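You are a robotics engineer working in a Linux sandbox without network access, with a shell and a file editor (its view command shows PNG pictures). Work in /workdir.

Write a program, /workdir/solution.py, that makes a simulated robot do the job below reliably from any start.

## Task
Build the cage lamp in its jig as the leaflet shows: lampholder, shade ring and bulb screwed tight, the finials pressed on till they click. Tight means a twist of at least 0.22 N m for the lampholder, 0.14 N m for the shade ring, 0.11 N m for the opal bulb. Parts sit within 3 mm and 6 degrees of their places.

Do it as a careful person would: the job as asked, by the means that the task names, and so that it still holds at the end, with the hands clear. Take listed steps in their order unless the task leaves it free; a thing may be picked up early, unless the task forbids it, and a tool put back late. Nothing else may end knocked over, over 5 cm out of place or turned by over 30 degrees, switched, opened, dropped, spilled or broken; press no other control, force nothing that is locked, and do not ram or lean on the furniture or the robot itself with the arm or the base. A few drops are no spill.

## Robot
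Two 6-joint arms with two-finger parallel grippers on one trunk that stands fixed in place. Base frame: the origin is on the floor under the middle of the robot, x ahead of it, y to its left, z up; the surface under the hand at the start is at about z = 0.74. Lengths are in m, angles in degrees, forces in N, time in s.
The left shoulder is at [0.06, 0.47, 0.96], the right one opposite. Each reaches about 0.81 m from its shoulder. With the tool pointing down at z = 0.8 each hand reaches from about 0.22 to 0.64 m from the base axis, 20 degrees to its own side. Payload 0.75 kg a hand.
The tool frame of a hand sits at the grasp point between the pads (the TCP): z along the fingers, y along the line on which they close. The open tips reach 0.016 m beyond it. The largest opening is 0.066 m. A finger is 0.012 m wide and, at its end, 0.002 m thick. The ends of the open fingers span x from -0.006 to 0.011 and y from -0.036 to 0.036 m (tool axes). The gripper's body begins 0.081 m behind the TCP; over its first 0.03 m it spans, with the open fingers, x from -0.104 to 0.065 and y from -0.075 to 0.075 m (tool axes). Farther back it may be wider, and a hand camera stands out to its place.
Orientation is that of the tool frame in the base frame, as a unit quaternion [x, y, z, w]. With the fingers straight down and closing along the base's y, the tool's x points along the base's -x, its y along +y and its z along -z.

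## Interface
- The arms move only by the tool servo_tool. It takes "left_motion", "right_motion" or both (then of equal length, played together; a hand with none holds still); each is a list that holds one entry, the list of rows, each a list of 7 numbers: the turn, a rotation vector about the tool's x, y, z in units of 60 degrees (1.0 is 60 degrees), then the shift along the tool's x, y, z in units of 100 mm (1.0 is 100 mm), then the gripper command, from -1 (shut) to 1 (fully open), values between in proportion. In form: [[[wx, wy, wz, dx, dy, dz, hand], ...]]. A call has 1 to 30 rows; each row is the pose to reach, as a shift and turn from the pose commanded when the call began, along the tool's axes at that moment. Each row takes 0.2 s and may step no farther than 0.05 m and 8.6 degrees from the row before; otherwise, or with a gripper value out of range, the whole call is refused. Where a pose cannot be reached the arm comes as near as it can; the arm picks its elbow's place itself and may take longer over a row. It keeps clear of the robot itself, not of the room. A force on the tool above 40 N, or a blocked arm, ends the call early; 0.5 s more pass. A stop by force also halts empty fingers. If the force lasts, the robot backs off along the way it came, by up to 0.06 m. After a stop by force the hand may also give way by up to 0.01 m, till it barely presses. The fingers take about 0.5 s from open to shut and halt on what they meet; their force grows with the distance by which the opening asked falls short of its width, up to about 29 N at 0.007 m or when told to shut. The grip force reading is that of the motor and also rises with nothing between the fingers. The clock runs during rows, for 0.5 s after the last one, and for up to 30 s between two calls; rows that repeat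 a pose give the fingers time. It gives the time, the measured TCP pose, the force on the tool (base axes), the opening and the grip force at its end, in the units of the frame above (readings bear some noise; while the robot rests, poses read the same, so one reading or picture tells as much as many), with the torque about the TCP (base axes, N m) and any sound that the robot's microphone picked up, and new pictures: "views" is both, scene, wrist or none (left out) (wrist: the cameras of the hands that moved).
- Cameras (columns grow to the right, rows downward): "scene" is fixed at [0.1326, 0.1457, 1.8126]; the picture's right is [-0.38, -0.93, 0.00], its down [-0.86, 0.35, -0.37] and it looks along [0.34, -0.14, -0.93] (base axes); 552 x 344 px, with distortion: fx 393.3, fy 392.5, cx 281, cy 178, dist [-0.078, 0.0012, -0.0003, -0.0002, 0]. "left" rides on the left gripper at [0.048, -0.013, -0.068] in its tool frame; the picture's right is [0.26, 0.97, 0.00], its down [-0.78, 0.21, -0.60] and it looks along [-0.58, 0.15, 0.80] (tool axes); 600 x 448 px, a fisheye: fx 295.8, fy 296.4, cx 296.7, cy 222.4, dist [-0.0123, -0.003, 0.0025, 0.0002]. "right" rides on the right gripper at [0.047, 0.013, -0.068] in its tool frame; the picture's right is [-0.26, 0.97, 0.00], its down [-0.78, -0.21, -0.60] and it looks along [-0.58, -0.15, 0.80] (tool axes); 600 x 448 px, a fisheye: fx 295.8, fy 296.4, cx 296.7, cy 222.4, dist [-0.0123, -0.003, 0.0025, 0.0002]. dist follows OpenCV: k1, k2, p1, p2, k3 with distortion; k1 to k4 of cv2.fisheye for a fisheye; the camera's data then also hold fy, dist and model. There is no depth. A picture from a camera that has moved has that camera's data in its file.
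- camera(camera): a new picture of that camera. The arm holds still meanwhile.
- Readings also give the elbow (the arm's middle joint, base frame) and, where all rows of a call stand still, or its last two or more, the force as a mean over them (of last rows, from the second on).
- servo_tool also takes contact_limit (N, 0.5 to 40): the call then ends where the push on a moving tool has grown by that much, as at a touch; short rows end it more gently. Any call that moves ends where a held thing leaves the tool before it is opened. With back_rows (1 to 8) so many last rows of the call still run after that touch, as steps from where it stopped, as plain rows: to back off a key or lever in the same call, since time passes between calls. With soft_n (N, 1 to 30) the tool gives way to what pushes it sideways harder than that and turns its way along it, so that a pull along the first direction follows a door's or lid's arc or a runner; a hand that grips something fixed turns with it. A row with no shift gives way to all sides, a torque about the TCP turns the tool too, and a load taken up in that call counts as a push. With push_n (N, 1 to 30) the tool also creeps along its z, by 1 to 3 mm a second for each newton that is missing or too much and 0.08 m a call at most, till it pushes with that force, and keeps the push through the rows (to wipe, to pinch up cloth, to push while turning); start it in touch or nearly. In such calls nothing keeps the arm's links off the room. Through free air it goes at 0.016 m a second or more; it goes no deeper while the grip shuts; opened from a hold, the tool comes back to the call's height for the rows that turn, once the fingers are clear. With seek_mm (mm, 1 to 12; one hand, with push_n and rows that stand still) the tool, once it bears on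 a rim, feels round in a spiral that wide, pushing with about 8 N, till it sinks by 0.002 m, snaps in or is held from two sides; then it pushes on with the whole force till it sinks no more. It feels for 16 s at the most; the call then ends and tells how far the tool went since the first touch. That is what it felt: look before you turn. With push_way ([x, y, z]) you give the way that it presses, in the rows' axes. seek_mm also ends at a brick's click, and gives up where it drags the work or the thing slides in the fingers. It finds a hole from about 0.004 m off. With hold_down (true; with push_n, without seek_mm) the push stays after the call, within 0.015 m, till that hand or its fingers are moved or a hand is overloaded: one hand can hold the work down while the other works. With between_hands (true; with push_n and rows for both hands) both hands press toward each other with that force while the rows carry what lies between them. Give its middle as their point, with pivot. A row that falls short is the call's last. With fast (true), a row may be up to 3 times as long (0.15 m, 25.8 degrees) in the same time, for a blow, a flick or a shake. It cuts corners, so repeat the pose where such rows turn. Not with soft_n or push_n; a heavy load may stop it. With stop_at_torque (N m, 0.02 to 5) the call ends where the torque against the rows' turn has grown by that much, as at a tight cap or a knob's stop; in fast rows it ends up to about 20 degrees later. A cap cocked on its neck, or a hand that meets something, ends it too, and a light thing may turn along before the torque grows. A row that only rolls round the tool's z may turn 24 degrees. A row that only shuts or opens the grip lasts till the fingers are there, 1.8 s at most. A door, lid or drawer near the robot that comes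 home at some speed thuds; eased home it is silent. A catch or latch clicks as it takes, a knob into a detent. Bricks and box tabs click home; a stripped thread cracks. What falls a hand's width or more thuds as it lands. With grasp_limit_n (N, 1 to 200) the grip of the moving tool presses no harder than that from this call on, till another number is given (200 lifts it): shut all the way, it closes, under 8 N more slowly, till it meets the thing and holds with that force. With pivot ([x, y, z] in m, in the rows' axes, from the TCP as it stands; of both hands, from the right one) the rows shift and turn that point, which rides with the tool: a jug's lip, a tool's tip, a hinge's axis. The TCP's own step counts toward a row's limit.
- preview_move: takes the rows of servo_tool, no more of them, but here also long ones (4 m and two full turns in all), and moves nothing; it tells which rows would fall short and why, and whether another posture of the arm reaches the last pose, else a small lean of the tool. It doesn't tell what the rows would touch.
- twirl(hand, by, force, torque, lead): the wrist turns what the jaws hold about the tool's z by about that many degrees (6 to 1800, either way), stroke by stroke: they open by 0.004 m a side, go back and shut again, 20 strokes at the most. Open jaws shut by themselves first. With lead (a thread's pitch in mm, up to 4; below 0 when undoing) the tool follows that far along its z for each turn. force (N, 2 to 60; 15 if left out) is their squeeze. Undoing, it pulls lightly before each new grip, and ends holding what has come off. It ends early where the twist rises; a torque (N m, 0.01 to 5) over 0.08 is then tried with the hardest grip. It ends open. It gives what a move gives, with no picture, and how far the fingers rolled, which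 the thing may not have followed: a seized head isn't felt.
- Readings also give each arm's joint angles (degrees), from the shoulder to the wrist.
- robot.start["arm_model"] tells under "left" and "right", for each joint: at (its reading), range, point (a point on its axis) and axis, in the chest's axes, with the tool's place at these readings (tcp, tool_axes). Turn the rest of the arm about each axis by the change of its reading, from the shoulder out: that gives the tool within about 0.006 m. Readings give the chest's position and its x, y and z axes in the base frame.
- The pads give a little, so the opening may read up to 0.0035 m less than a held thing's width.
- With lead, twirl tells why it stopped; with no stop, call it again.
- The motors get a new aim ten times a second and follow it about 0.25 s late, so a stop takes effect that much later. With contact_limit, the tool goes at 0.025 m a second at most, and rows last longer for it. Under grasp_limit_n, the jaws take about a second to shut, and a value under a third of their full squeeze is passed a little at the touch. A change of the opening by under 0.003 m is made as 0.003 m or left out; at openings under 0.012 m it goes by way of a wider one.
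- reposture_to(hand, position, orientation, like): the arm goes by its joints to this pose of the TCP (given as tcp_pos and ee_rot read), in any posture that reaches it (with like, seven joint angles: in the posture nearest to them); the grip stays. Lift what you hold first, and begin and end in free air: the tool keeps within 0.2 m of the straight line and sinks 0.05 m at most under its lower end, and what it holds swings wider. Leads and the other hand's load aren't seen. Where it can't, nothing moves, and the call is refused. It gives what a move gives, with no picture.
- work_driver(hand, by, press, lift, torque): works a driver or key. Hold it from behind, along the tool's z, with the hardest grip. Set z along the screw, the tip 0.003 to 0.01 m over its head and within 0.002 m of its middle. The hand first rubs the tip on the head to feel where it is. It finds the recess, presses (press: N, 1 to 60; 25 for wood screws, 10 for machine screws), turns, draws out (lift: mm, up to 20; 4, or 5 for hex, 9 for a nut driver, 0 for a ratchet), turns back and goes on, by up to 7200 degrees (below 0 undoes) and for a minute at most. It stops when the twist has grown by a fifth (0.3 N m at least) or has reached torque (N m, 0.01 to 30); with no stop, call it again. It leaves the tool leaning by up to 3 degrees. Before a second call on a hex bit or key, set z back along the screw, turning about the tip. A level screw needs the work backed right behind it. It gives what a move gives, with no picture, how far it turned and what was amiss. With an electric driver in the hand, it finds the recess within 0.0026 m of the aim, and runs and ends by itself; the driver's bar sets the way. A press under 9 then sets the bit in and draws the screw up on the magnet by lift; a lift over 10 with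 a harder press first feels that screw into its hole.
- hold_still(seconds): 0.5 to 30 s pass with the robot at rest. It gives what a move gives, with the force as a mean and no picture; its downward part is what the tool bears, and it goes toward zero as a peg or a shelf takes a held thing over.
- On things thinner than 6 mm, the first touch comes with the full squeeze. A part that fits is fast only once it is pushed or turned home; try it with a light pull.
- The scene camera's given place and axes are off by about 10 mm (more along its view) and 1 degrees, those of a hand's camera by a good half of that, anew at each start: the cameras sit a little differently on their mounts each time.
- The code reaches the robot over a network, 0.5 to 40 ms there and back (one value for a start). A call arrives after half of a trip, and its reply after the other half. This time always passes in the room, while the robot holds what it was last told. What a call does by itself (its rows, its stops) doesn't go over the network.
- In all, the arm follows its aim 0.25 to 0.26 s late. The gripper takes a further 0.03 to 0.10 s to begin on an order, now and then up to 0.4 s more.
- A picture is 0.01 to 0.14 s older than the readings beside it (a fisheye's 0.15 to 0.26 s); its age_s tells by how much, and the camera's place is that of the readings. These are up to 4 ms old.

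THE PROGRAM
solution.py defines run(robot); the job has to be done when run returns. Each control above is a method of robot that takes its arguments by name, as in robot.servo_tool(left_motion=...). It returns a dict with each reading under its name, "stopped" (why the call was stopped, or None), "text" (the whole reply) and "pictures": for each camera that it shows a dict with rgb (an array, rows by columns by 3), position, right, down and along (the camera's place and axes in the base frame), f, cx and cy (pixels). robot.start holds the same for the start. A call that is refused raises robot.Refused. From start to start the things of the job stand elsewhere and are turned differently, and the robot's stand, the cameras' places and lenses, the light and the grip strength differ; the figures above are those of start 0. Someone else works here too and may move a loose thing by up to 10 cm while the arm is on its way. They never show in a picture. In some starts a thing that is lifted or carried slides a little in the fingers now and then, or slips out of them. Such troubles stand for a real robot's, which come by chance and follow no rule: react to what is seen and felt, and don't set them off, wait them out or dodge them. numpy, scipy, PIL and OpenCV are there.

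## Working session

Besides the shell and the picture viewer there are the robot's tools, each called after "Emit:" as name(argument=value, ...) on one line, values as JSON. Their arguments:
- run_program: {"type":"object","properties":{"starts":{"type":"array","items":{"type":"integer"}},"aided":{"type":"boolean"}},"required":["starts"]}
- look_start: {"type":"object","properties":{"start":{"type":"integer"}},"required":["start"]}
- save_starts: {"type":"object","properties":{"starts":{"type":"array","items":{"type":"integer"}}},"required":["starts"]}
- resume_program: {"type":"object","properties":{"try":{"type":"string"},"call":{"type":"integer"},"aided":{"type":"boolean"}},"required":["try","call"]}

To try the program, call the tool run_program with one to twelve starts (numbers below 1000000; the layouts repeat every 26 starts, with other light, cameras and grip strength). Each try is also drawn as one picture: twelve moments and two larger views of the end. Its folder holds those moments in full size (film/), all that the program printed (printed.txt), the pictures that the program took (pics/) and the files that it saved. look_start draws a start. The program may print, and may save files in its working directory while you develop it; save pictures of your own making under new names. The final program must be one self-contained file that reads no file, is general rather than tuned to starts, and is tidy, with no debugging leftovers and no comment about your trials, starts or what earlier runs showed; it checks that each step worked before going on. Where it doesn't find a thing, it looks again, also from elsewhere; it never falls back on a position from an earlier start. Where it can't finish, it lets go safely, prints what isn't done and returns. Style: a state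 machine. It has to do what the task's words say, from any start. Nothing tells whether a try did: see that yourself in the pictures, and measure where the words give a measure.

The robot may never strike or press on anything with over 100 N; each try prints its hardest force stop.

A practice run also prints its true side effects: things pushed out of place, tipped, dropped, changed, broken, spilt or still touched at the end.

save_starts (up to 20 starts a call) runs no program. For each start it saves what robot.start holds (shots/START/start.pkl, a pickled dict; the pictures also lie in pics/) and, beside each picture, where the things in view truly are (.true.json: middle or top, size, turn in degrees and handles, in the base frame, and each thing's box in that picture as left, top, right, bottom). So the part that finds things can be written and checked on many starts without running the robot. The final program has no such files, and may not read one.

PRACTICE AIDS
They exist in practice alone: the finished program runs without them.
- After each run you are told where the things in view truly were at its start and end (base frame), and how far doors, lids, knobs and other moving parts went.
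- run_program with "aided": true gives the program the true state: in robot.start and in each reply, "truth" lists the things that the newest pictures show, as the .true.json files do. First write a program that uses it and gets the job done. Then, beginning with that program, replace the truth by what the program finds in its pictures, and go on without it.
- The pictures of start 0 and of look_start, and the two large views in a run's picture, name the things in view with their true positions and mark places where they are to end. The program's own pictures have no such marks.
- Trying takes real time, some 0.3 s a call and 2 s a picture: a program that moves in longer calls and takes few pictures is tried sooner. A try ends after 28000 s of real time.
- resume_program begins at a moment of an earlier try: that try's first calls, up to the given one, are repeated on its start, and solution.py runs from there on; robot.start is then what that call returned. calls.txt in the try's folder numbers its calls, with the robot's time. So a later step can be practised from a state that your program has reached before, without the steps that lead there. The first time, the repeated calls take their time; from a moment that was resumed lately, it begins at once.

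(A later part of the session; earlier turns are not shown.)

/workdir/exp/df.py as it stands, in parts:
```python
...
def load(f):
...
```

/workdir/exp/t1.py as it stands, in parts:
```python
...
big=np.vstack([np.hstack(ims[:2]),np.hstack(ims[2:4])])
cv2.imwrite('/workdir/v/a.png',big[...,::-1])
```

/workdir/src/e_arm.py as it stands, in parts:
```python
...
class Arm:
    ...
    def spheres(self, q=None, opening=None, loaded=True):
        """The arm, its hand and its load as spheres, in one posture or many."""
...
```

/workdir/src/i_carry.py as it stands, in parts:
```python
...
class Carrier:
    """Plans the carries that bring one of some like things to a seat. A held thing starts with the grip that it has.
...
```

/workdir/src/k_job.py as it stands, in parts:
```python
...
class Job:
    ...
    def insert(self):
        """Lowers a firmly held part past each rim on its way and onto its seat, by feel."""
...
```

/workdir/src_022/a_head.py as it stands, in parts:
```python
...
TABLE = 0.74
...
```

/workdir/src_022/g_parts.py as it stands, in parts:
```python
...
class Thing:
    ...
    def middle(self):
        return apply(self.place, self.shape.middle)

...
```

```bash
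cd /workdir; cat src/f_plan.py src/g_parts.py
```

```text
# ---------------------------------------------------------------- planning

class Obstacles:
    """A floor, the robot's slab and a set of spheres, to keep other spheres away from."""

    SIGHT = 0.035

    def __init__(self, spheres, floor=TABLE):
        self.floor = floor
        sizes = BEAD * 1.5 ** np.ceil(np.log(np.maximum(spheres[:, 3] / BEAD, 1)) / np.log(1.5) - 0.2)
        self.groups = [(cKDTree(spheres[sizes == size, :3], leafsize=32, balanced_tree=False),
                        spheres[sizes == size, 3].max()) for size in np.unique(sizes)]

    def gaps(self, spheres, headroom=1.0):
        """The room around each sphere; of its height over the floor only one part in headroom counts."""
        centres, radii = spheres[..., :3], spheres[..., 3]
        gaps = np.minimum((centres[..., 2] - self.floor - radii) / headroom, self.SIGHT)
        gaps = np.minimum(gaps, norm(np.maximum(centres[..., ::2] - SLAB, 0), axis=-1) - radii)
        for tree, size in self.groups:
            reach = radii + size + self.SIGHT
            near = ((centres > tree.mins - reach[..., None]) & (centres < tree.maxes + reach[..., None])).all(-1)
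            for batch in (near & (radii < 0.01), near & (radii >= 0.01)):
                if batch.any():
                    found = tree.query(centres[batch], eps=0.05, distance_upper_bound=reach[batch].max())[0]
                    gaps[batch] = np.minimum(gaps[batch], found - size - radii[batch])
        return gaps

    def crowding(self, spheres):
        """A cost for each set of a hand's spheres: infinite if any of them has too little room."""
        radii = spheres[..., 3]
        room = self.gaps(spheres) - 0.0005 - 0.3 * np.minimum(radii, 0.025)
        cost = 2 * (np.clip(1 - room / np.minimum(0.02, 2 * radii), 0, 1) ** 2 * np.where(radii > 0.005, 1, 0.4)).max(-1)
        return np.where(room.min(-1) > 0, cost, np.inf)


def clearance(one, other):
    """The least gap between two sets of spheres."""
    return (cdist(one[:, :3], other[:, :3]) - one[:, 3:] - other[:, 3]).min()


def shortest(lengths):
    """The shortest way from node 0 to node 1."""
    total, after = lengths[:, 1].copy(), np.ones(len(lengths), int)
    total[1] = 0
    for _ in range(5):
        ways = lengths + total
        better = ways.min(1) < total
        total, after = np.where(better, ways.min(1), total), np.where(better, ways.argmin(1), after)
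    path = [0]
    while path[-1] != 1:
        path.append(after[path[-1]])
    return path


def route(arm, goal, obstacles, margin=0.022):
    """A short path of postures to the goal that keeps a margin, less so next to its ends.
    With the full margin, it also keeps a load over the table."""
    def gaps(postures):
        return obstacles.gaps(arm.spheres(postures), headroom=3)

    def brink(postures):
        return arm.cell.brink(chain(arm.side, postures)[2]) if arm.load else np.zeros(len(postures))

    def clear(a, b):
        path = np.linspace(a, b, int(travel(a, b) / 0.012) + 3)[1:-1]
        if margin > 0.02 and brink(path).max() > brink(ends).max() + 0.06:
            return False
        for part in (path[2::5], np.delete(path, np.s_[2::5], 0)):
            need = np.minimum((spare + 4 * margin * travel(part[:, None], ends)[..., None]).min(1), margin)
            if (gaps(part) < need).any():
                return False
        return True

    ends = np.array([arm.q, goal])
    spare = gaps(ends) - 0.002
    if clear(*ends):
        return ends[1:]
    tools = [arm.linkage.tool(q) for q in ends]
    for count in (30, 200):
        stops = [raised(backed(t, back), height) for t in tools
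                 for height, back in ((0.04, 0), (0.09, 0), (0.16, 0), (0.24, 0), (0, 0.06), (0.06, 0.06), (0.12, 0.12))]
        stops += [shifted(t, by) for t in tools for by in CHANCE.normal([0, 0, 0.06], 0.05, (count // 3, 3))]
        for share in CHANCE.uniform(-0.1, 1.1, count):
            t = shifted(between(*tools, share), CHANCE.normal([-0.04, 0, 0.1], 0.09))
            stops.append(turned(t, CHANCE.normal(0, 0.3, 3), t[:3, 3]))
        nodes = arm.linkage.joints(np.array(stops))
        mixes = nodes[CHANCE.integers(len(nodes), size=(2, count))]
        nodes = np.vstack([nodes, np.hstack([mixes[0, :, :3], ends[CHANCE.integers(2, size=count), 3:]]), mixes.mean(0)])
        nodes = nodes[np.isfinite(arm.strain(nodes))]
        nodes = np.vstack([ends, nodes[gaps(nodes).min(-1) > margin]])
        lengths, passed = travel(nodes[:, None], nodes) + 0.03 + 2 * brink(nodes), set()
        for _ in range(2 * count + 40):
            path = shortest(lengths)
            for i, j in zip(path, path[1:]):
                if (i, j) not in passed and not clear(nodes[i], nodes[j]):
                    lengths[i, j] = lengths[j, i] = 1e3
                    lengths[[i, j]] += 0.02
                    break
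                passed.add((i, j))
            else:
                return nodes[path[1:]]
    return None


def viewpoints(arm, points, obstacles, screens, far=0.15, dip=rad(28), beside=()):
    """Postures from which the arm's camera sees the points past the screens, best first and each
    with its cost. They look from other sides than the views beside."""
    count, centre = 2500, points.mean(0)
    lens = arm.linkage.lens()
    yaws, dips = CHANCE.uniform(-np.pi, np.pi, count), CHANCE.uniform(rad(8), rad(85), count)
    eyes = centre - far * CHANCE.uniform(1, 1.9, (count, 1)) * polar(np.cos(dips), yaws, -np.sin(dips))
    axes = tool_axes(yaws + CHANCE.normal(0, 0.25, count), np.pi / 2 - dips - CHANCE.uniform(0.1, 0.85, count))
    tools = np.concatenate([arm.tool[None], pose(eyes - axes @ lens[:3, 3], axes)])
    postures = np.vstack([arm.q, arm.linkage.joints(tools[1:])])
    cameras = tools @ lens
    sight = centre - cameras[:, :3, 3]
    costs = (0.4 * arm.strain(postures) + 1.2 * np.abs(np.log(norm(sight, axis=1) / far)) + 0.8 * travel(postures, arm.q)
             + 1.5 * (np.arcsin(-unit(sight)[:, 2]) - dip) ** 2 + 2 * (1 - (unit(sight) * cameras[:, :3, 2]).sum(1)))
    for view in beside:
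        alike = (unit(sight[:, :2]) @ unit((centre - view.eye)[:2])) ** 2
        costs += np.where((alike > 0.8) & (view.linkage is arm.linkage), np.inf, 1.2 * alike)
    costs[0] -= 0.3
    order = np.argsort(np.nan_to_num(costs, nan=np.inf))[:min(400, np.isfinite(costs).sum())]
    order = order[obstacles.gaps(arm.spheres(postures[order], OPEN), headroom=1.5).min(-1) > 0.02][:100]
    for k in order:
        rays = unit(apply(inverse(cameras[k]), points))
        lost = hidden(cameras[k, :3, 3], points, np.vstack([screens, placed(tools[k], fingers(OPEN))]), 0.008)
        costs[k] += 4 * (lost | (rays[:, 2] < 0.55) | (np.abs(rays[:, 1]) > 0.65)).mean()
    return [(costs[k], postures[k]) for k in sorted(order, key=costs.__getitem__)]


class Grips:
    """The ways to hold a kind of thing, as tool poses in its frame: a row for each style,
    and in it a copy for each turn that leaves the thing looking the same."""

    PAD = 0.003
    ANGLES = rad(np.r_[np.arange(-180, 180, 12), np.outer((1, -1), (30, 40, 44, 52, 56)).ravel()])

    def __init__(self, shape, turns, pinches):
        own = cKDTree(shape.beads)
        styles = []
        for point, axis, width, depth, cost in pinches:
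            across = unit(np.array(axis, float))
            down = unit(across * across[2] - UP)
            hand = hand_balls(opening_for(width / 1000))
            for angle in self.ANGLES if across[2] < 0.99 or turns == 1 else [0]:
                along = turn(across * angle) @ down
                axes = np.c_[np.cross(across, along), across, along]
                t = pose(np.array(point) / 1000 - axes @ [self.PAD, 0, depth / 1000], axes)
                way_in = np.vstack([placed(backed(t, back), hand) for back in np.linspace(0, STAND_OFF, 6)])
                shut = placed(t, fingers(width / 1000))
                if ((own.query(way_in[:, :3])[0] > BEAD + 1.15 * way_in[:, 3]).all()
                        and (own.query(shut[:, :3])[0] > 0.0005 + shut[:, 3]).all()):
                    styles.append((t, width / 1000, cost))
        poses, self.widths, self.costs = (np.array(column) for column in zip(*styles))
        self.turns = pose(axes=rot(2, 2 * np.pi * np.arange(turns) / turns))
        self.poses = self.turns @ poses[:, None]

    def including(self, hold, width):
        """These grips and one more style."""
        more = copy(self)
        more.poses = np.concatenate([self.poses, [self.turns @ hold]])
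        more.widths, more.costs = np.r_[self.widths, width], np.r_[self.costs, 0]
        return more

    def costs_at(self, arm, place, lift, obstacles):
        """What it costs the arm to take the thing from a place or to leave it there, with each grip,
        if the thing has to rise by lift to come free."""
        tools = place @ self.poses
        stages = [tools, arm.before(tools), raised(tools, lift), arm.before(tools, 0.5)]
        postures = arm.linkage.joints(np.array(stages))
        costs = arm.strain(postures).max(0) + self.costs[:, None] / 2
        costs[(np.ptp(postures, axis=0) > 1.5).any(-1)] = np.inf
        for width in np.unique(self.widths):
            crowding = np.zeros(costs.shape)
            for stage in postures:
                chosen = np.isfinite(costs + crowding) & (self.widths == width)[:, None]
                spheres = arm.spheres(stage[chosen], opening_for(width), loaded=False)
                crowding[chosen] = np.maximum(crowding[chosen], obstacles.crowding(spheres))
            costs += crowding
        return costs
# ------------------------------------------------------------------- parts

MAKESHIFT = 4  # A pinch of this cost will do to pick a part up, but not to fit it.


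def round_pinches(width, *levels, yaws=(0,)):
    """Pinches across a round thing; a level is a height, a depth in the fingers and a cost."""
    return [((0, 0, height), polar(1, rad(yaw)), width, depth, cost) for height, depth, cost in levels for yaw in yaws]


def end_pinch(length, radius, depth):
    """A pinch from end to end, at a radius from the axis."""
    return [((-radius, 0, length / 2), (0.001, 0, 1), length, depth, MAKESHIFT)]


def hoop_pinches(width, angle, *depths):
    """Radial pinches of the hoop at an angle from an eye; a depth in the fingers comes with its cost."""
    return [(polar(76.3, rad(angle), 2.5), polar(sign, rad(angle)), width, depth, cost) for sign in (1, -1) for depth, cost in depths]


def rib_pinches():
    """Pinches across a rib, the better the nearer to its foot; those with the very tips are for one that lies."""
    standing = [(1, 0.5, 5, 0), (2, 0.15, 5, 0.2), (2, 0.45, 5, 0.3), (2, 0.75, 5, 0.5), (3, 0.3, 5, 0.7), (3, 0.75, 5, 1), (4, 0.6, 5, 1.3)]
    lying = [(piece, share, 14, MAKESHIFT + extra) for piece, share, extra in ((0, 0.7, 1.5), (1, 0.5, 0.5), (2, 0.2, 0), (2, 0.75, 0), (3, 0.5, 1))]
    pinches = []
    for piece, share, depth, cost in standing + lying:
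        start, end = RIB_PATH[piece:piece + 2]
        for axis, width in ((np.cross(end - start, (0, 1, 0)), 5), (np.array([0, 1, 0]), 4))[:1 if depth > 10 else 2]:
            pinches += [(start + share * (end - start), sign * axis, width, depth, cost) for sign in (1, -1)]
    return pinches


# For each kind of part: how many turns about its axis leave it looking the same, and where it is pinched.
HOLDS = {
    "cord grip": (6, round_pinches(14, (52, 3, 0), (68, 3, 0.6), yaws=(30,))
                  + round_pinches(16, (45, 11.5, MAKESHIFT), (65, 12.5, MAKESHIFT + 0.5))),
    "collar": (24, round_pinches(54, (9, 10, 0), (11, 11, 0.3))),
    "hub": (6, round_pinches(29, (34, 10, 0), (36, 11, 0.5), yaws=(0, 15, 30, 45))),
    "lampholder": (24, round_pinches(38, (38, 4, 0), (28, 6, 0.2)) + end_pinch(56, 8, 4)),
    "sleeve": (24, round_pinches(44, (32, 4, 0)) + end_pinch(49, 20, 6)),
    "shade ring": (24, round_pinches(54, (8, 12, 0), (9.5, 12, 0.5))),
    "bulb": (24, round_pinches(51, (75, 2, 0)) + round_pinches(26, (13, 8, 1.5))
             + [((0, 0, 76), (0.95, 0, slant), 51, 7, 1) for slant in (0.31, -0.31)]),
    "rib": (1, rib_pinches()),
    "hoop": (6, hoop_pinches(21, 0, (9, 0), (12, 1), (15, 2)) + hoop_pinches(9, 30, (15, MAKESHIFT))),
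    "finial": (24, round_pinches(15, (9, 12.5, 0), (10, 12.5, 0.5)) + end_pinch(16, 0, 12.5)),
}
RIB_HOMES = [pose((0.0198, 0.165 + 0.05 * k, 0.026), rot(1, rad(2.85))) for k in range(6)]
GRIP_HOME, BULB_HOME = pose((0.105, -0.195, 0.004)), pose((0.105, -0.381, 0.004))
RAISED = [box(-60, 60, -60, 60, 0, 33), box(70, 140, -420, -160, 0, 26), box(-10, 50, 135, 445, 0, 26),
          box(-165, 35, -395, -305, 0, 14)]
NOTHING = np.zeros((0, 4))

# Shares of a thing's outline that the pictures must show: to look no further, to find it, and to find it again close by.
PLAIN_TO_SEE, SURE, LIKELY = 0.62, 0.5, 0.38


def resting(name, shift):
    """The freedom of a thing that lies loose."""
    if name in ("hoop", "rib", "cord grip", "bulb"):
        return freedom(shift, 2, 5, 0.001)
    return freedom(shift, spin=7)


def seated(thing):
    """The freedom of a part on its seat."""
    if thing.name == "rib":
        return np.hstack([swings(thing, thing.place[:3, 3], thing.place[:3, :3], (1, 1.5, 2.5)), freedom(0.0005, lift=0.001)])
    return freedom(0.001, 1.5, 3, 0.002)


def symmetry(name):
    return HOLDS[name][0] if name in HOLDS else 1


@cache
def shape_of(name):
    return SHAPES[name]()


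@cache
def grips_of(name):
    return Grips(shape_of(name), *HOLDS[name])


class Thing:
    def __init__(self, name, place=None):
        self.name, self.place = name, place
        self.round = symmetry(name) > 6
        self.seat = None

    @property
    def shape(self):
        return shape_of(self.name)

    @property
    def grips(self):
        return grips_of(self.name)

    @property
    def middle(self):
        return apply(self.place, self.shape.middle)

    def sit_on(self, seat):
        """Takes the thing as fitted. A rib leans outward as far as its slot lets it."""
        self.seat, self.place = seat, seat.place @ pose(axes=rot(1, rad(1.1) * (self.name == "rib")))

    def spheres(self, place=None):
        beads = apply(self.place if place is None else place, self.shape.beads)
        return np.c_[beads, np.full(len(beads), self.shape.bead)]
```

```bash
cd /workdir; export OMP_NUM_THREADS=1; pkill -f push.py; (exp/pm.sh 50 1 8 23 > v/pm1.txt 2>&1 &) ; cat src/e_arm.py; cat exp/push.py; cat exp/pm.sh
```

```text
# -------------------------------------------------------------------- arms

LOWEST, HIGHEST = rad([-150, -95, 30, -165, 9, -173]), rad([150, 69.6, 165, 165, 117, 173])
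LEVERS = np.array([0.6, 0.6, 0.45, 0.15, 0.25, 0.12])
OPEN, STAND_OFF = 0.066, 0.05


def jacobian(side, q):
    """How the TCP's shift and turn follow from the joints."""
    place, axes = chain(side, q + 1e-6 * np.vstack([np.zeros(6), np.eye(6)]))[2:]
    return np.hstack([place[1:] - place[0], rotvec(axes[1:] @ axes[0].T)]).T / 1e-6


def travel(a, b):
    return norm((a - b) * LEVERS, axis=-1)


def opening_for(width):
    return OPEN if width > 0.045 else width + 0.018


class Arm:
    """Moves one arm. Each joint sticks until its aim leads it by the edge of a friction band,
    so aims are set ahead by that edge while it moves and in the band's middle at rest."""

    STIFFNESS = np.array([43.0, 220.0, 227.0, 60.0, 37.0, 10.0])
    BAND = rad([0.16, 0.72, 0.38, 0.22, 0.25, 0.2])
    ASTRAY = rad([1.3, 2.3, 1.6, 2, 2, 2])

    def __init__(self, cell, side):
        self.cell, self.side = cell, side
        self.linkage = Linkage(side)
        self.middle = rad([0, -1.05, -0.42, 0, 0, 0])
        self.opening, self.load, self.grip, self.held = OPEN, None, None, None
        self.q = self.aim = self.width = self.force = self.torque = None
        self.troubles = []

    @property
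    def tool(self):
        return self.linkage.tool(self.q)

    @property
    def other(self):
        return next(arm for arm in self.cell.arms if arm is not self)

    @property
    def emptied(self):
        """Whether the load has slipped out of the fingers."""
        return bool(self.load) and self.width < 0.001

    def spheres(self, q=None, opening=None, loaded=True):
        """The arm, its hand and its load as spheres, in one posture or many."""
        q, link = self.q if q is None else q, self.linkage
        hand = hand_balls(max(self.opening, self.width) if opening is None else opening)
        if self.load and loaded:
            hand = np.vstack([hand, placed(self.grip, self.load.shape.coarse)])
        elbow, wrist, tcp, axes = chain(self.side, q + link.errors[:6])
        shares = np.linspace(0, 1, 8)[:, None]
        centres = np.concatenate([shoulder(self.side) + shares[3:] * (elbow - shoulder(self.side))[..., None, :],
                                  elbow[..., None, :] + shares * (wrist - elbow)[..., None, :],
                                  tcp[..., None, :] + hand[:, :3] @ np.swapaxes(axes, -1, -2)], -2)
        radii = np.r_[np.full(13, 0.045), hand[:, 3]]
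        return np.concatenate([apply(link.foot(), centres), np.broadcast_to(radii[:, None], centres.shape[:-1] + (1,))], -1)

    def strain(self, q):
        """How awkward postures are: infinite out of range, and higher near those that have led to trouble."""
        excess = np.stack([(q[..., 1] - rad(60)) / rad(8), (rad(60) - q[..., 2]) / rad(22), (rad(35) - q[..., 4]) / rad(20),
                           (np.abs(q[..., 5]) - rad(163)) / rad(5)])
        cost = ((np.maximum(excess, 0) ** 2).sum(0) + (q[..., 3] / rad(110)) ** 2 + (q[..., 5] / rad(150)) ** 4
                + sum(1.5 * np.exp(-(travel(q, trouble) / 0.08) ** 2) for trouble in self.troubles))
        return np.where(((q > LOWEST) & (q < HIGHEST)).all(-1), cost, np.inf)

    def joints(self, tools):
        path = self.linkage.joints(np.array(tools))
        if not np.isfinite(path).all():
            raise Setback(f"the {self.side} arm cannot reach a pose")
        return path

    def before(self, tools, share=1.0):
        """Poses in front of grips: drawn back along the fingers, or partly upward where that would straighten the wrist."""
        straight = (self.linkage.joints(backed(tools, STAND_OFF))[..., 4] < rad(16)) & (np.abs(tools[..., 2, 1]) < 0.2)
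        return np.where(straight[..., None, None], raised(backed(tools, 0.015 * share), 0.04 * share), backed(tools, STAND_OFF * share))

    def read(self, reply):
        self.q = backward(self.side, told_pose(reply, self.side))
        self.width = reply[self.side + "_width"]
        self.force, self.torque = (np.array(reply[self.side + key]) for key in ("_ft_force", "_torque"))
        if self.load:
            self.load.place = self.tool @ self.grip

    def led(self, q, steps=0.0):
        """The aims for postures that are reached by the given steps of the joints."""
        burden = rad([0, 0.8, 0, 0, 0, 0]) * np.clip(np.sin(q[..., 1:2]) - 0.33, -0.3, None)
        return q + self.middle - burden + (self.BAND + burden) * np.clip(steps / rad(0.01), -1, 1)

    def take_aim(self):
        """Puts the commanded pose, which no reading tells, at a known place."""
        self.aim = self.led(np.clip(self.q, LOWEST, HIGHEST))
        t = forward(self.side, self.aim)
        with suppress(self.cell.robot.Refused):
            self.cell.call("reposture_to", hand=self.side, position=t[:3, 3].tolist(),
                           orientation=Rotation.from_matrix(t[:3, :3]).as_quat().tolist(),
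                           like=np.insert(np.degrees(self.aim), 2, 0).tolist())

    def halt(self, reason):
        self.take_aim()
        raise Stopped(f"the {self.side} arm {reason}")

    def play(self, aims, **options):
        """Runs through joint aims, one a row."""
        steps = []
        for before, aim in zip([self.aim] + list(aims), aims):
            far, wide = apart(forward(self.side, before), forward(self.side, aim))
            count = int(max(far / 0.047, wide / rad(8.2))) + 1
            steps += list(np.linspace(before, aim, count + 1)[1:])
        for part in np.array_split(np.array(steps), -(-len(steps) // 30)):
            origin = inverse(forward(self.side, self.aim))
            moves = [origin @ forward(self.side, aim) for aim in part]
            rows = [np.r_[rotvec(t[:3, :3]) / rad(60), t[:3, 3] / 0.1, 2 * self.opening / OPEN - 1].tolist() for t in moves]
            reply = self.cell.call("servo_tool", **{self.side + "_motion": [rows]}, **options)
            self.aim = part[-1]
            if self.emptied:
                self.halt(f"lost the {self.load.name}")
            if reply["stopped"]:
                self.halt(reply["stopped"])
            if "out of reach" in reply["text"]:
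                self.troubles.append(self.q)
                self.halt("fell short of a pose")

    def aims_along(self, path, pace):
        """Aims that lead the arm along a path of joint angles at up to pace metres a row."""
        length = np.r_[0, np.cumsum(norm(np.diff(path, axis=0) * [0.55, 0.55, 0.4, 0.25, 0.3, 0.25], axis=1))]
        shares = np.linspace(0, 1, int(1.2 * length[-1] / pace) + 2)
        shares -= 0.5 * np.sin(2 * np.pi * shares) / (2 * np.pi)
        points = np.array([np.interp(shares * length[-1], length, column) for column in np.transpose(path)]).T
        aims = list(self.led(points[1:], np.diff(points, axis=0)))
        return aims + aims[-1:] * 2

    def follow(self, path, pace):
        self.play(self.aims_along(np.vstack([self.q, path]), pace) + [self.led(path[-1])])

    def slide(self, target, pace=0.015):
        """Moves the tool in a straight line. Joints that are nearly right already are left at rest."""
        far, wide = apart(self.tool, target)
        shares = np.linspace(0, 1, int(far / 0.01 + wide / 0.1) + 2)[1:]
        path = self.joints([between(self.tool, target, share) for share in shares])
        self.follow(np.where(np.abs(path - self.q).max(0) * LEVERS < 0.0008, self.q, path), pace)

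    def arrive(self, goal):
        """Checks a move through free air, and shifts the bands' middles by a part of what it fell short."""
        if (np.abs(goal - self.q) > self.ASTRAY).any():
            self.halt("did not get to its goal")
        self.middle = self.middle + np.clip(goal - self.q, -self.BAND, self.BAND) * [0.05, 0.3, 0.2, 0.05, 0.1, 0.05]

    def settle(self, target, point, beside, above):
        """Moves the tool to a pose through free air, until a point that rides with it is that near to its place."""
        for _ in range(4):
            off = apply(self.tool @ inverse(target), point) - point
            if norm(off[:2]) < beside and abs(off[2]) < above and apart(self.tool, target)[1] < rad(1):
                break
            self.slide(target)
            self.arrive(self.joints(target))

    def move_fingers(self, opening):
        self.opening = opening
        for _ in range(2):
            with suppress(Stopped):
                return self.play([self.aim], grasp_limit_n=200)

    def take(self, thing, grip):
        self.load, self.grip, self.held = thing, grip, self.width
        thing.place = self.tool @ grip

    def slack(self):
        """The ways that the load may have swung or slid between the pads."""
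        axes, angles = self.tool[:3, :3], {"hoop": (3, 2, 1.5), "bulb": (3, 3.5, 3)}.get(self.load.name, (1.2, 3.5, 1.5))
        return np.hstack([swings(self.load, self.tool[:3, 3], axes, angles),
                          np.vstack([axes * (0.002, 0.0015, 0.002), np.zeros((3, 3))])])

    def let_go(self, width):
        """Opens the fingers from a thing of that width and draws them back."""
        self.load = None
        self.move_fingers(opening_for(width))
        self.slide(self.before(self.tool), 0.02)

    def push(self, force):
        """How far the aims have to lie beyond a posture for the tool to bear down with a force."""
        return -force * jacobian(self.side, self.q)[2] / self.STIFFNESS

    def bear(self, tools, force, **options):
        """Leads the tool through poses, one a row, while it bears down with a force."""
        path = self.joints(tools)
        self.play(self.led(path, np.diff(np.vstack([self.q, path]), axis=0)) + self.push(force), **options)

    def press(self, tool, point, force, wiggle):
        """Bears down with a force beyond the shoulder's friction, wiggles by some degrees about a point, and eases off."""
        circle = [turned(tool, polar(rad(wiggle), angle), point) for angle in np.linspace(0, 7, 4 + 2 * wiggle)]
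        shares = np.r_[0.3, 0.6, 0.8, np.ones(len(circle)), 0.6, 0.3, 0][:, None]
        self.play(self.led(self.joints([tool] * 3 + circle + [tool] * 3), shares * np.eye(6)[1]) + shares * self.push(force))

    def stab(self, tool, point, way, tilt):
        """Lifts the load off a rim, tips it about a point of it so that its edge toward way dips, sets it
        down a little short, pushes it on along way and rights it."""
        tipped = turned(tool, tilt * np.cross(UP, way), point)
        off = self.joints(raised(self.tool, 0.003 + max((tipped - self.tool)[2, 3], 0)))
        path = self.joints([shifted(t, height * UP + slide * way) for t, height, slide in (
            (tipped, 0.004, -0.0015), (tipped, -0.0015, -0.0015), (tipped, -0.005, 0.001), (tool, -0.006, 0))])
        self.play(self.aims_along([self.q, off, path[0]], 0.007) + self.aims_along(path, 0.004) + [self.led(path[-1])])

    def rock(self, tool, point, way, stroke, tilt):
        """Tips the load about a point so that its edge toward way dips, draws it along way from
        stroke[0] to stroke[1] until that edge meets a wall, and rights it there."""
        def at(slide, share, height=0.0):
            return shifted(turned(tool, share * tilt * np.cross(UP, way), point), slide * way + height * UP)

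        self.slide(at(stroke[0], 1, 0.003), 0.01)
        self.bear([at(stroke[0], 1, 0.001), at(stroke[0], 1)] + [at(slide, 1) for slide in np.linspace(*stroke, 7)]
                  + [at(stroke[1], share) for share in (0.7, 0.4, 0.1, -0.2, -0.2)]
                  + [at(stroke[1] * share, 0, -0.001) for share in (0.6, 0.3, 0)], 3.5)
import sys; sys.path.insert(0,'/workdir/exp')
from df import *
for kind in sys.argv[1:]:
    out=[]
    for f in sorted(glob.glob('/workdir/v/drop/%s_*'%kind)):
        job,t=load(f); c=job.cell; t0=time.time(); s=f[:-4].split(kind)[1][1:]
        if np.isfinite(min(v.min() for v in Carrier(c,[t]).takes.values())): continue
        s+='(%.0f,%.0f)'%tuple(1e3*(t.middle-c.jig.middle)[:2])
        for k in range(3):
            try: arm,a,b=Carrier(c,[t]).push()
            except Setback: s+=' NOPUSH'; break
            t.place=shifted(t.place,(b-a)[:3,3]*.85); take=min(v.min() for v in Carrier(c,[t]).takes.values())
            s+=' %s%d>%.1f'%(arm.side[0],np.degrees(np.arccos(-a[2,2])),take)
            if np.isfinite(take): break
        out.append(s+'/%.0fs'%(time.time()-t0))
    print(kind,' | '.join(out),flush=True)
#!/bin/bash
# mock on many layouts, two at a time
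cd /workdir; export OMP_NUM_THREADS=1; mkdir -p v/mock; for n in "$@"; do echo $n; done | xargs -P 2 -I{} sh -c 'timeout 900 python mock.py {} > v/mock/{}.txt 2>&1'; for n in "$@"; do cat v/mock/$n.txt; done
```

```bash
cd /workdir; cat src/a_head.py; cat exp/df.py; ls v/drop | head -40
```

```text
"""Builds the cage lamp in its jig, as a state machine for the two-armed robot."""
from collections import Counter, namedtuple
from contextlib import suppress
from copy import copy
from functools import cache, cached_property
from itertools import product

import cv2
import numpy as np
from scipy.ndimage import gaussian_filter, map_coordinates, maximum_filter
from scipy.spatial import cKDTree
from scipy.spatial.distance import cdist
from scipy.spatial.transform import Rotation

TABLE = 0.74
UP = np.array([0.0, 0.0, 1.0])
SIDES = {"left": -1.0, "right": 1.0}
CHANCE = np.random.default_rng(0)
rad = np.radians
norm = np.linalg.norm


class Setback(Exception):
    """A step did not come out as it should."""


class Stopped(Setback):
    """A move ended before its last row."""


class Lost(Setback):
    """A part is not where it was thought to be."""


# ---------------------------------------------------------------- geometry

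def unit(v):
    return v / np.maximum(norm(v, axis=-1, keepdims=True), 1e-12)


def wrap(angle, period=2 * np.pi):
    return (angle + period / 2) % period - period / 2


def rot(axis, angle):
    """Rotation matrices about the x (0), y (1) or z (2) axis, for one angle or many."""
    angle = np.asarray(angle, float)
    i, j = (axis + 1) % 3, (axis + 2) % 3
    m = np.zeros(angle.shape + (3, 3))
    m[..., axis, axis] = 1
    m[..., i, i] = m[..., j, j] = np.cos(angle)
    m[..., j, i] = np.sin(angle)
    m[..., i, j] = -m[..., j, i]
    return m


def turn(rotvec):
    return Rotation.from_rotvec(rotvec).as_matrix()


def rotvec(matrix):
    return Rotation.from_matrix(matrix).as_rotvec()


def pose(place=(0, 0, 0), axes=np.eye(3)):
    """The matrices of one pose or many."""
    t = np.zeros(np.broadcast_shapes(np.shape(place)[:-1], axes.shape[:-2]) + (4, 4))
    t[..., :3, :3], t[..., :3, 3], t[..., 3, 3] = axes, place, 1
    return t


def inverse(t):
    return pose(-t[:3, :3].T @ t[:3, 3], t[:3, :3].T)


def apply(t, points):
    return np.asarray(points, float) @ t[:3, :3].T + t[:3, 3]


def shifted(t, by):
    return pose(t[..., :3, 3] + by, t[..., :3, :3])


def raised(t, height):
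    return shifted(t, UP * height)


def backed(t, by):
    return shifted(t, -by * t[..., :3, 2])


def turned(t, vector, about):
    """The pose t after a turn by a rotation vector about a point."""
    r = turn(vector)
    return pose(about + r @ (t[:3, 3] - about), r @ t[:3, :3])


def between(a, b, share):
    return pose(a[:3, 3] + share * (b[:3, 3] - a[:3, 3]),
                turn(share * rotvec(b[:3, :3] @ a[:3, :3].T)) @ a[:3, :3])


def apart(a, b):
    """Distance and angle between two poses."""
    return norm(a[:3, 3] - b[:3, 3]), norm(rotvec(a[:3, :3] @ b[:3, :3].T))


def heading(v):
    return np.arctan2(v[1], v[0])


def polar(radius, angle, z=0.0):
    radius, angle, z = np.broadcast_arrays(radius, angle, z)
    return np.stack([radius * np.cos(angle), radius * np.sin(angle), z], -1)


def tool_axes(yaw, lean=0.0, roll=0.0):
    """Fingers down and leaning toward yaw, the way that the hand's camera faces."""
    return rot(2, yaw) @ rot(1, -lean) @ np.diag([-1.0, 1.0, -1.0]) @ rot(2, roll)


# -------------------------------------------------------------- kinematics

UPPER_ARM = np.array([0.05955, 0.0, 0.3])
FOREARM = 0.3
HAND = 0.2


def shoulder(side):
    return np.array([0.06, -0.47 * SIDES[side], 0.96])


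def chain(side, q):
    """Elbow, wrist, TCP and tool axes for joint angles q (one set or many)."""
    s, q = SIDES[side], np.asarray(q)
    r = rot(2, s * q[..., 0]) @ rot(1, q[..., 1])
    elbow = shoulder(side) + r @ UPPER_ARM
    r = r @ rot(1, q[..., 2])
    wrist = elbow + FOREARM * r[..., 2]
    r = r @ rot(2, s * q[..., 3]) @ rot(1, q[..., 4]) @ rot(2, s * q[..., 5])
    return elbow, wrist, wrist + HAND * r[..., 2], r


def forward(side, q):
    return pose(*chain(side, q)[2:])


def backward(side, t):
    """Joint angles for tool poses t, elbow up and wrist bent down; NaN beyond reach."""
    s = SIDES[side]
    w = t[..., :3, 3] - HAND * t[..., :3, 2] - shoulder(side)
    upper, crank = norm(UPPER_ARM), np.arctan2(UPPER_ARM[0], UPPER_ARM[2])
    cos = ((w * w).sum(-1) - upper ** 2 - FOREARM ** 2) / (2 * upper * FOREARM)
    bend = np.arccos(np.where(np.abs(cos) <= 1, cos, np.nan))
    swing = np.arctan2(w[..., 1], w[..., 0])
    rise = (np.arctan2(np.hypot(w[..., 0], w[..., 1]), w[..., 2])
            - np.arctan2(FOREARM * np.sin(bend), upper + FOREARM * cos))
    m = np.swapaxes(rot(2, swing) @ rot(1, rise + bend), -1, -2) @ t[..., :3, :3]
    return np.stack([s * swing, rise - crank, bend + crank,
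                     s * np.arctan2(m[..., 1, 2], m[..., 0, 2]),
                     np.arccos(np.clip(m[..., 2, 2], -1, 1)),
                     s * np.arctan2(m[..., 2, 1], -m[..., 2, 0])], -1)


import sys; sys.path.insert(0,'/workdir')
from mock import *
def load(f):
    n,things,k=pickle.load(open(f,'rb'))
    r=Robot(); job=Job(r); r.job=job; c=job.cell; c.floor=TABLE
    c.things=[Thing(a,b) for a,b,_ in things]
    for kind in ASSEMBLY:
        for t,(_,_,s) in zip(c.things,things):
            if s and t.name==kind: t.seat=min(seats_for(kind,c.fitted),key=lambda s:norm((s.place-t.place)[:3,3]))
    for a,e in zip(c.arms,pickle.load(open('/workdir/shots/%d/errors.pkl'%n,'rb'))): a.linkage.errors=e
    for a in c.arms: a.read(r.reply()); a.take_aim()
    return job,c.things[k]
if __name__=='__main__':
    full=sys.argv[1]=='plan'
    for kind in sys.argv[2:]:
        out=[]
        for f in sorted(glob.glob('/workdir/v/drop/%s_*'%kind)):
            job,t=load(f); c=job.cell; t0=time.time()
            car=Carrier(c,[t]); take=min(v.min() for v in car.takes.values())
            s='%s:%.1f'%(f[:-4].split(kind)[1][1:],take)
            if not np.isfinite(take):
                free=min(t.grips.costs_at(a,t.place,LIFT,Obstacles(BODY)).min() for a in c.arms); s+='(free %.1f)'%free
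            elif full:
                plan=car.plan(seats_for(t.name,c.fitted)[0]); s+='>%s/%.0fs'%('%.1f'%plan[0].cost+('h' if len(plan)>1 else '' if plan[0].seat.base else 't') if plan else 'FAIL',time.time()-t0)
            out.append(s)
        print(kind,' '.join(out),flush=True)
bulb_50_1_0.pkl
bulb_50_1_1.pkl
bulb_8_1_0.pkl
bulb_8_1_3.pkl
collar_8_1_1.pkl
cordgrip_0_1_0.pkl
cordgrip_0_1_1.pkl
cordgrip_0_1_2.pkl
cordgrip_0_1_3.pkl
cordgrip_1_1_0.pkl
cordgrip_1_1_1.pkl
cordgrip_1_1_2.pkl
cordgrip_1_1_3.pkl
cordgrip_50_1_0.pkl
cordgrip_50_1_1.pkl
cordgrip_50_1_2.pkl
cordgrip_50_1_3.pkl
cordgrip_7_1_0.pkl
cordgrip_7_1_1.pkl
cordgrip_7_1_2.pkl
cordgrip_7_1_3.pkl
cordgrip_8_1_0.pkl
cordgrip_8_1_1.pkl
cordgrip_8_1_2.pkl
cordgrip_8_1_3.pkl
finial_0_1_2.pkl
finial_0_1_3.pkl
finial_1_1_0.pkl
finial_1_1_1.pkl
finial_1_1_2.pkl
finial_1_1_3.pkl
finial_1_4_0.pkl
finial_1_4_2.pkl
finial_50_1_0.pkl
finial_50_1_1.pkl
finial_50_1_2.pkl
finial_50_1_3.pkl
finial_50_4_2.pkl
finial_7_1_0.pkl
finial_7_1_1.pkl
```

```bash
cd /workdir; export OMP_NUM_THREADS=1; cat > exp/topv.py <<'E'
import sys; sys.path.insert(0,'/workdir/exp')
from df import *
def draw(c,t,label,extra=()):
    S=560; im=np.full((int(.62*S),int(1.1*S),3),255,np.uint8)
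    def px(p): return (int((.55-p[1])*S),int((.78-p[0])*S))
    sp=c.spheres([t]); sp=sp[np.argsort(sp[:,2])]
    for s in sp:
        g=int(np.clip(220-(s[2]-.74)*1500,30,220)); cv2.circle(im,px(s),max(1,int(s[3]*S)),(g,g,g),-1)
    for s in t.spheres(): cv2.circle(im,px(s),max(1,int(s[3]*S)),(0,0,255),-1)
    for a,b in extra: cv2.arrowedLine(im,px(a),px(b),(255,0,0),2)
    cv2.putText(im,label,(3,14),0,.5,(0,120,0),1); return im
if __name__=='__main__':
    ims=[]
    for kind in sys.argv[1:]:
        for f in sorted(glob.glob('/workdir/v/drop/%s_*'%kind)):
            job,t=load(f); c=job.cell
            if np.isfinite(min(v.min() for v in Carrier(c,[t]).takes.values())): continue
            ims.append(draw(c,t,f.split('/')[-1][:-4]+' z%.0f'%(1e3*(t.middle[2]-TABLE))))
    print(len(ims))
    while len(ims)%3: ims.append(ims[0]*0)
    cv2.imwrite('/workdir/v/a.png',np.vstack([np.hstack(ims[i:i+3]) for i in range(0,len(ims),3)]))
E
python exp/topv.py rib; ls v/drop | sed 's/_.*//' | sort | uniq -c; cat exp/drops.py | head -40
```

```text
14
      4 bulb
      1 collar
     20 cordgrip
     15 finial
      1 hub
     11 lampholder
     20 rib
      4 shadering
     10 sleeve
import sys; sys.path.insert(0,'/workdir')
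from mock import *
rng=np.random.default_rng(int(sys.argv[1])); N=4
def hook(job,name):
    c=job.cell
    if name!='choose' or not job.carries: return
    thing=job.carry.thing; kind=thing.name
    if kind in seen and (kind not in('rib','finial') or seen[kind]!=3): seen[kind]+=1; return
    seen[kind]=seen.get(kind,0)+1
    home=thing.place; clutter=Obstacles(c.spheres([thing]),0); res=[]
    for k in range(N):
        for _ in range(300):
            rest=list(rests(kind))[-1]; share=rng.choice([0,rng.uniform(),1])
            p=(1-share)*thing.middle[:2]+share*c.jig.middle[:2]+rng.normal(0,.06,2)
            t=pose(np.r_[p,TABLE],rot(2,rng.uniform(0,7)))@rest
            sp=thing.spheres(t)
            if clutter.gaps(sp).min()>0 and cKDTree(c.spheres([thing])[:,:2]).query(p)[0]>.004: break
        thing.place=t; t0=time.time()
        plan=Carrier(c,[thing]).plan(seats_for(kind,c.fitted)[0])
        res.append('%s(%.0f,%.0f|g%.0f %.0fs)'%('%.1f'%plan[0].cost+('h' if len(plan)>1 else '' if plan[0].seat.base else 't') if plan else 'FAIL',*(1e3*(p-c.jig.middle[:2])),1e3*clutter.gaps(sp).min(),time.time()-t0))
        if not plan: pickle.dump((n,[(x.name,x.place,x.seat is not None) for x in c.things],c.things.index(thing)),open('/workdir/v/drop/%s_%d_%d_%d.pkl'%(kind.replace(' ',''),n,seen[kind],k),'wb'))
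        thing.place=home
    print(n,kind,' '.join(res),flush=True)
import os; os.makedirs('/workdir/v/drop',exist_ok=True)
for n in map(int,sys.argv[1:]):
    seen={}; mock(n,False,hook)
```

View /workdir/v/a.png

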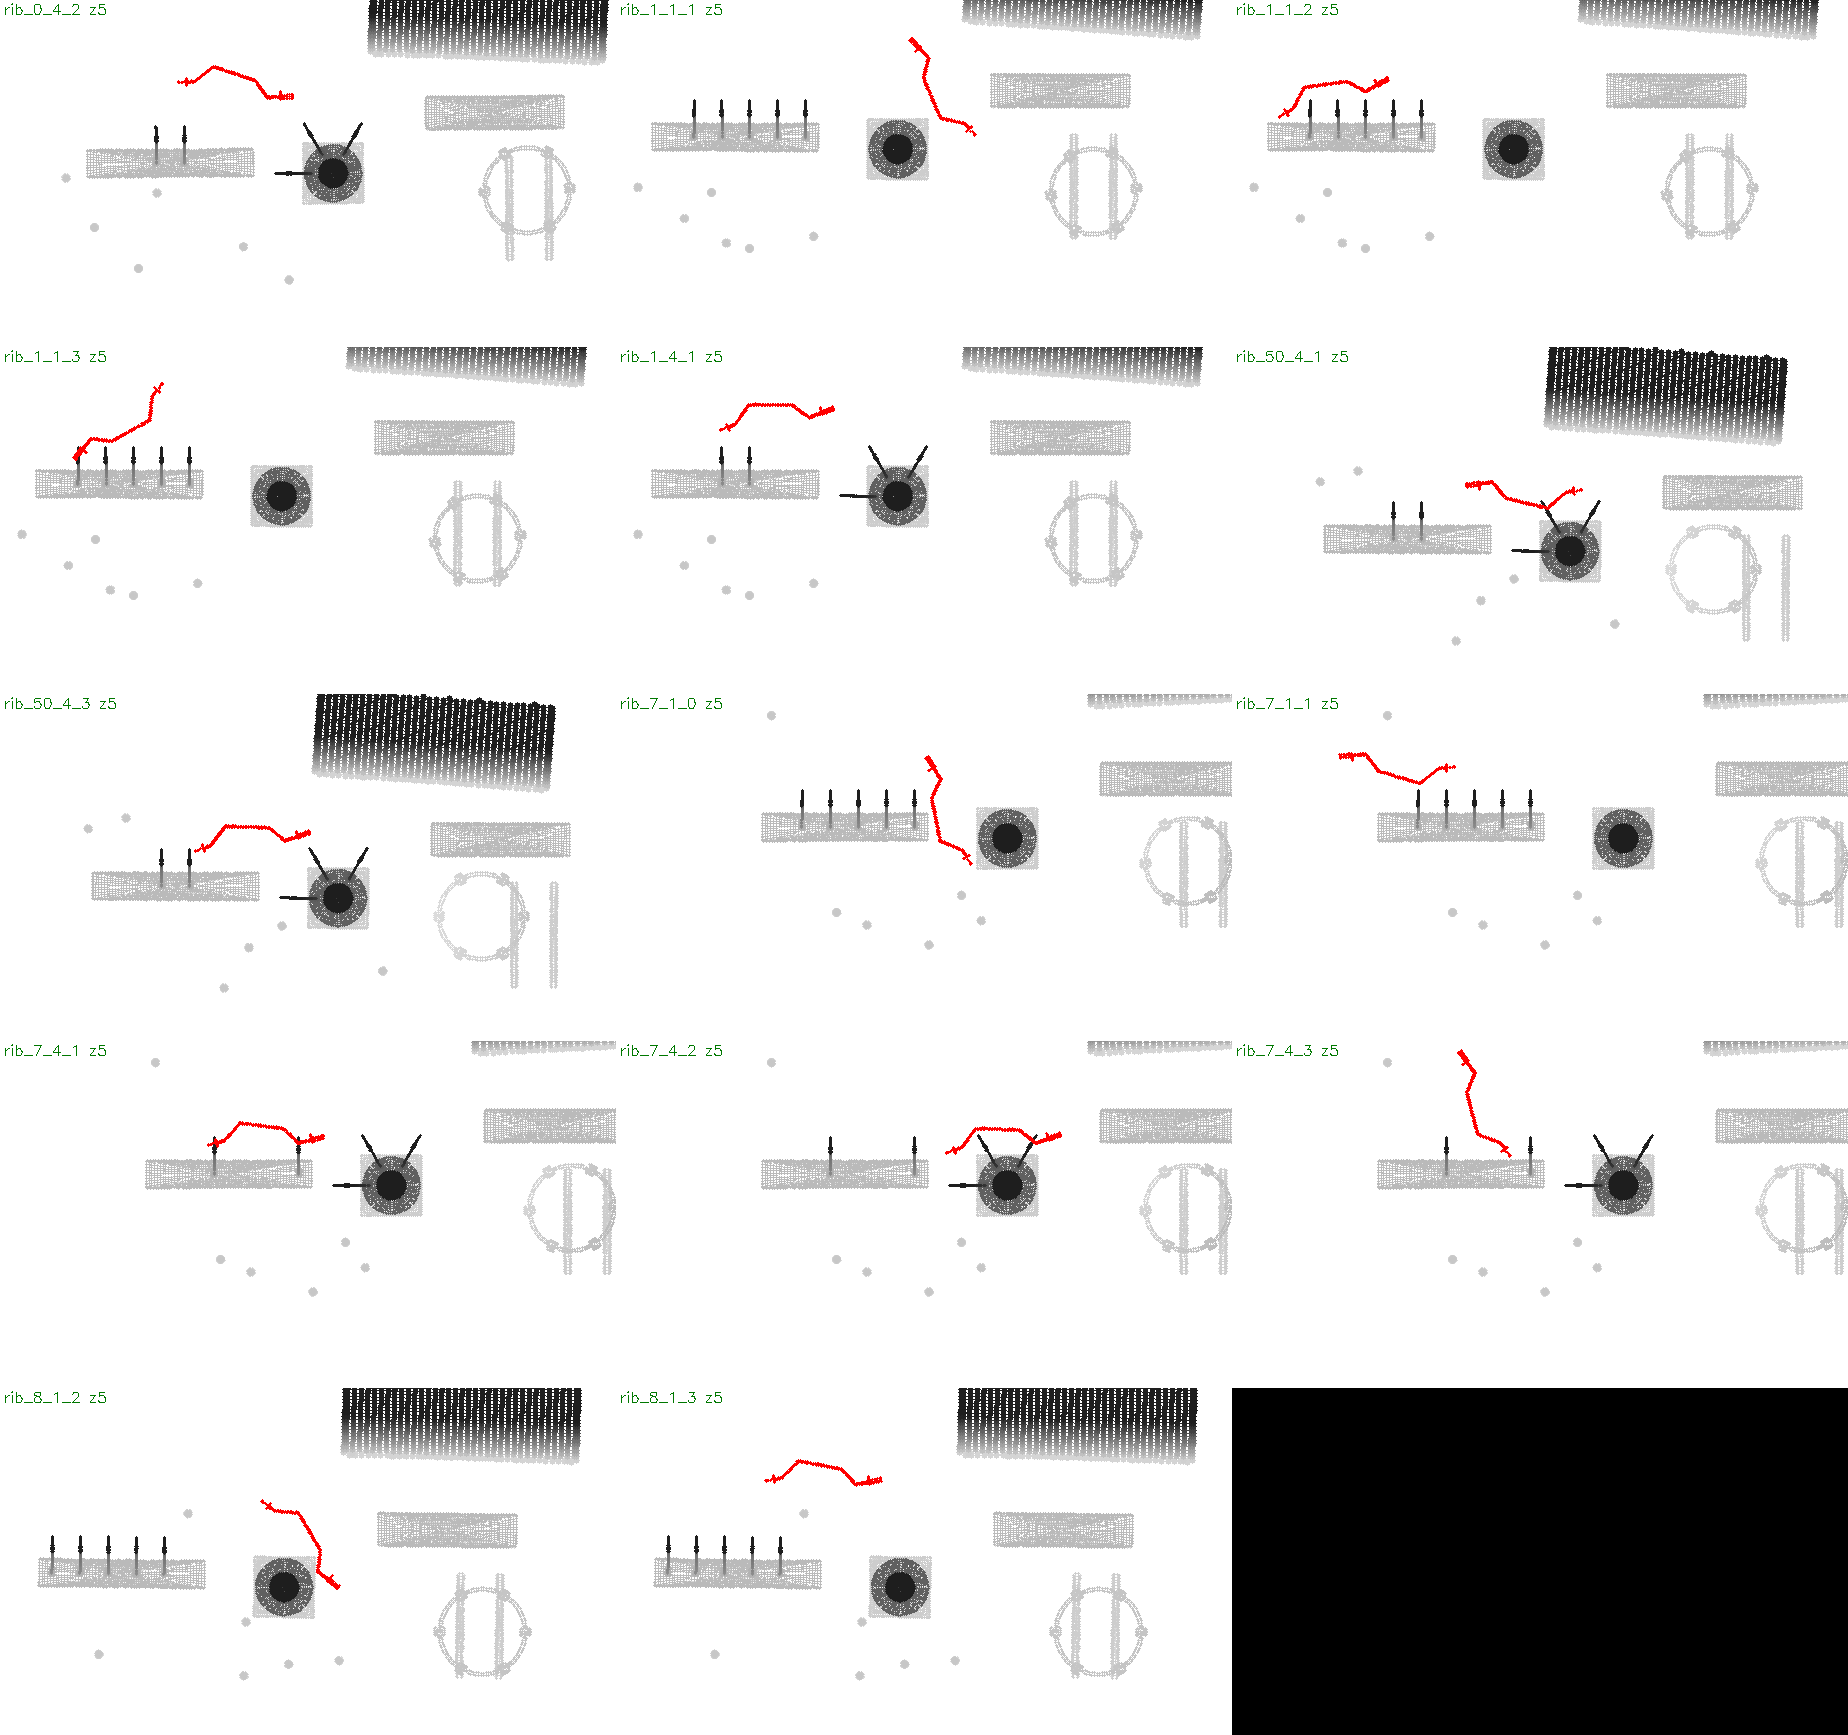

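```bash
cd /workdir; export OMP_NUM_THREADS=1; grep -n "FINGERTIP\|def underside\|def placed\|def fingers\|coarse" -A3 src/c_shapes.py | head -70; cat v/pm1.txt; cat v/mock/50.txt v/mock/1.txt
```

```text
73:        coarse = self.beads[np.unique(np.round(self.beads / 0.009), axis=0, return_index=True)[1]]
74:        self.coarse = np.c_[coarse, np.full(len(coarse), 0.004)]
75-        self.middle, self.bottom = (self.points.min(0) + self.points.max(0)) / 2, self.points[:, 2].min()
76-        self.radius = norm(self.points - self.middle, axis=1).max()
77-
--
111:FINGER, FINGERTIP = finger_balls(), np.array([0.003, 0, 0.016])
112-PALM = np.vstack([balls(-38, 20, -80, 80, -103, -75, 15), balls(-35, 25, -28, 28, -140, -100, 30),
113-                  balls(-104, -45, -38, 38, -152, -97, 25), balls(28, 70, -30, 30, -108, -62, 17),
114-                  balls(-35, 35, -35, 35, -245, -130, 42)])
--
120:def fingers(opening):
121-    finger = FINGER + [0, opening / 2, 0, 0]
122-    return np.vstack([finger, finger * [1, -1, 1, 1]])
123-
--
129:def placed(t, spheres):
130-    return np.c_[apply(t, spheres[:, :3]), spheres[:, 3]]
131-
132-
133:def underside(spheres):
134-    return (spheres[:, 2] - spheres[:, 3]).min()
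135-
136-
```

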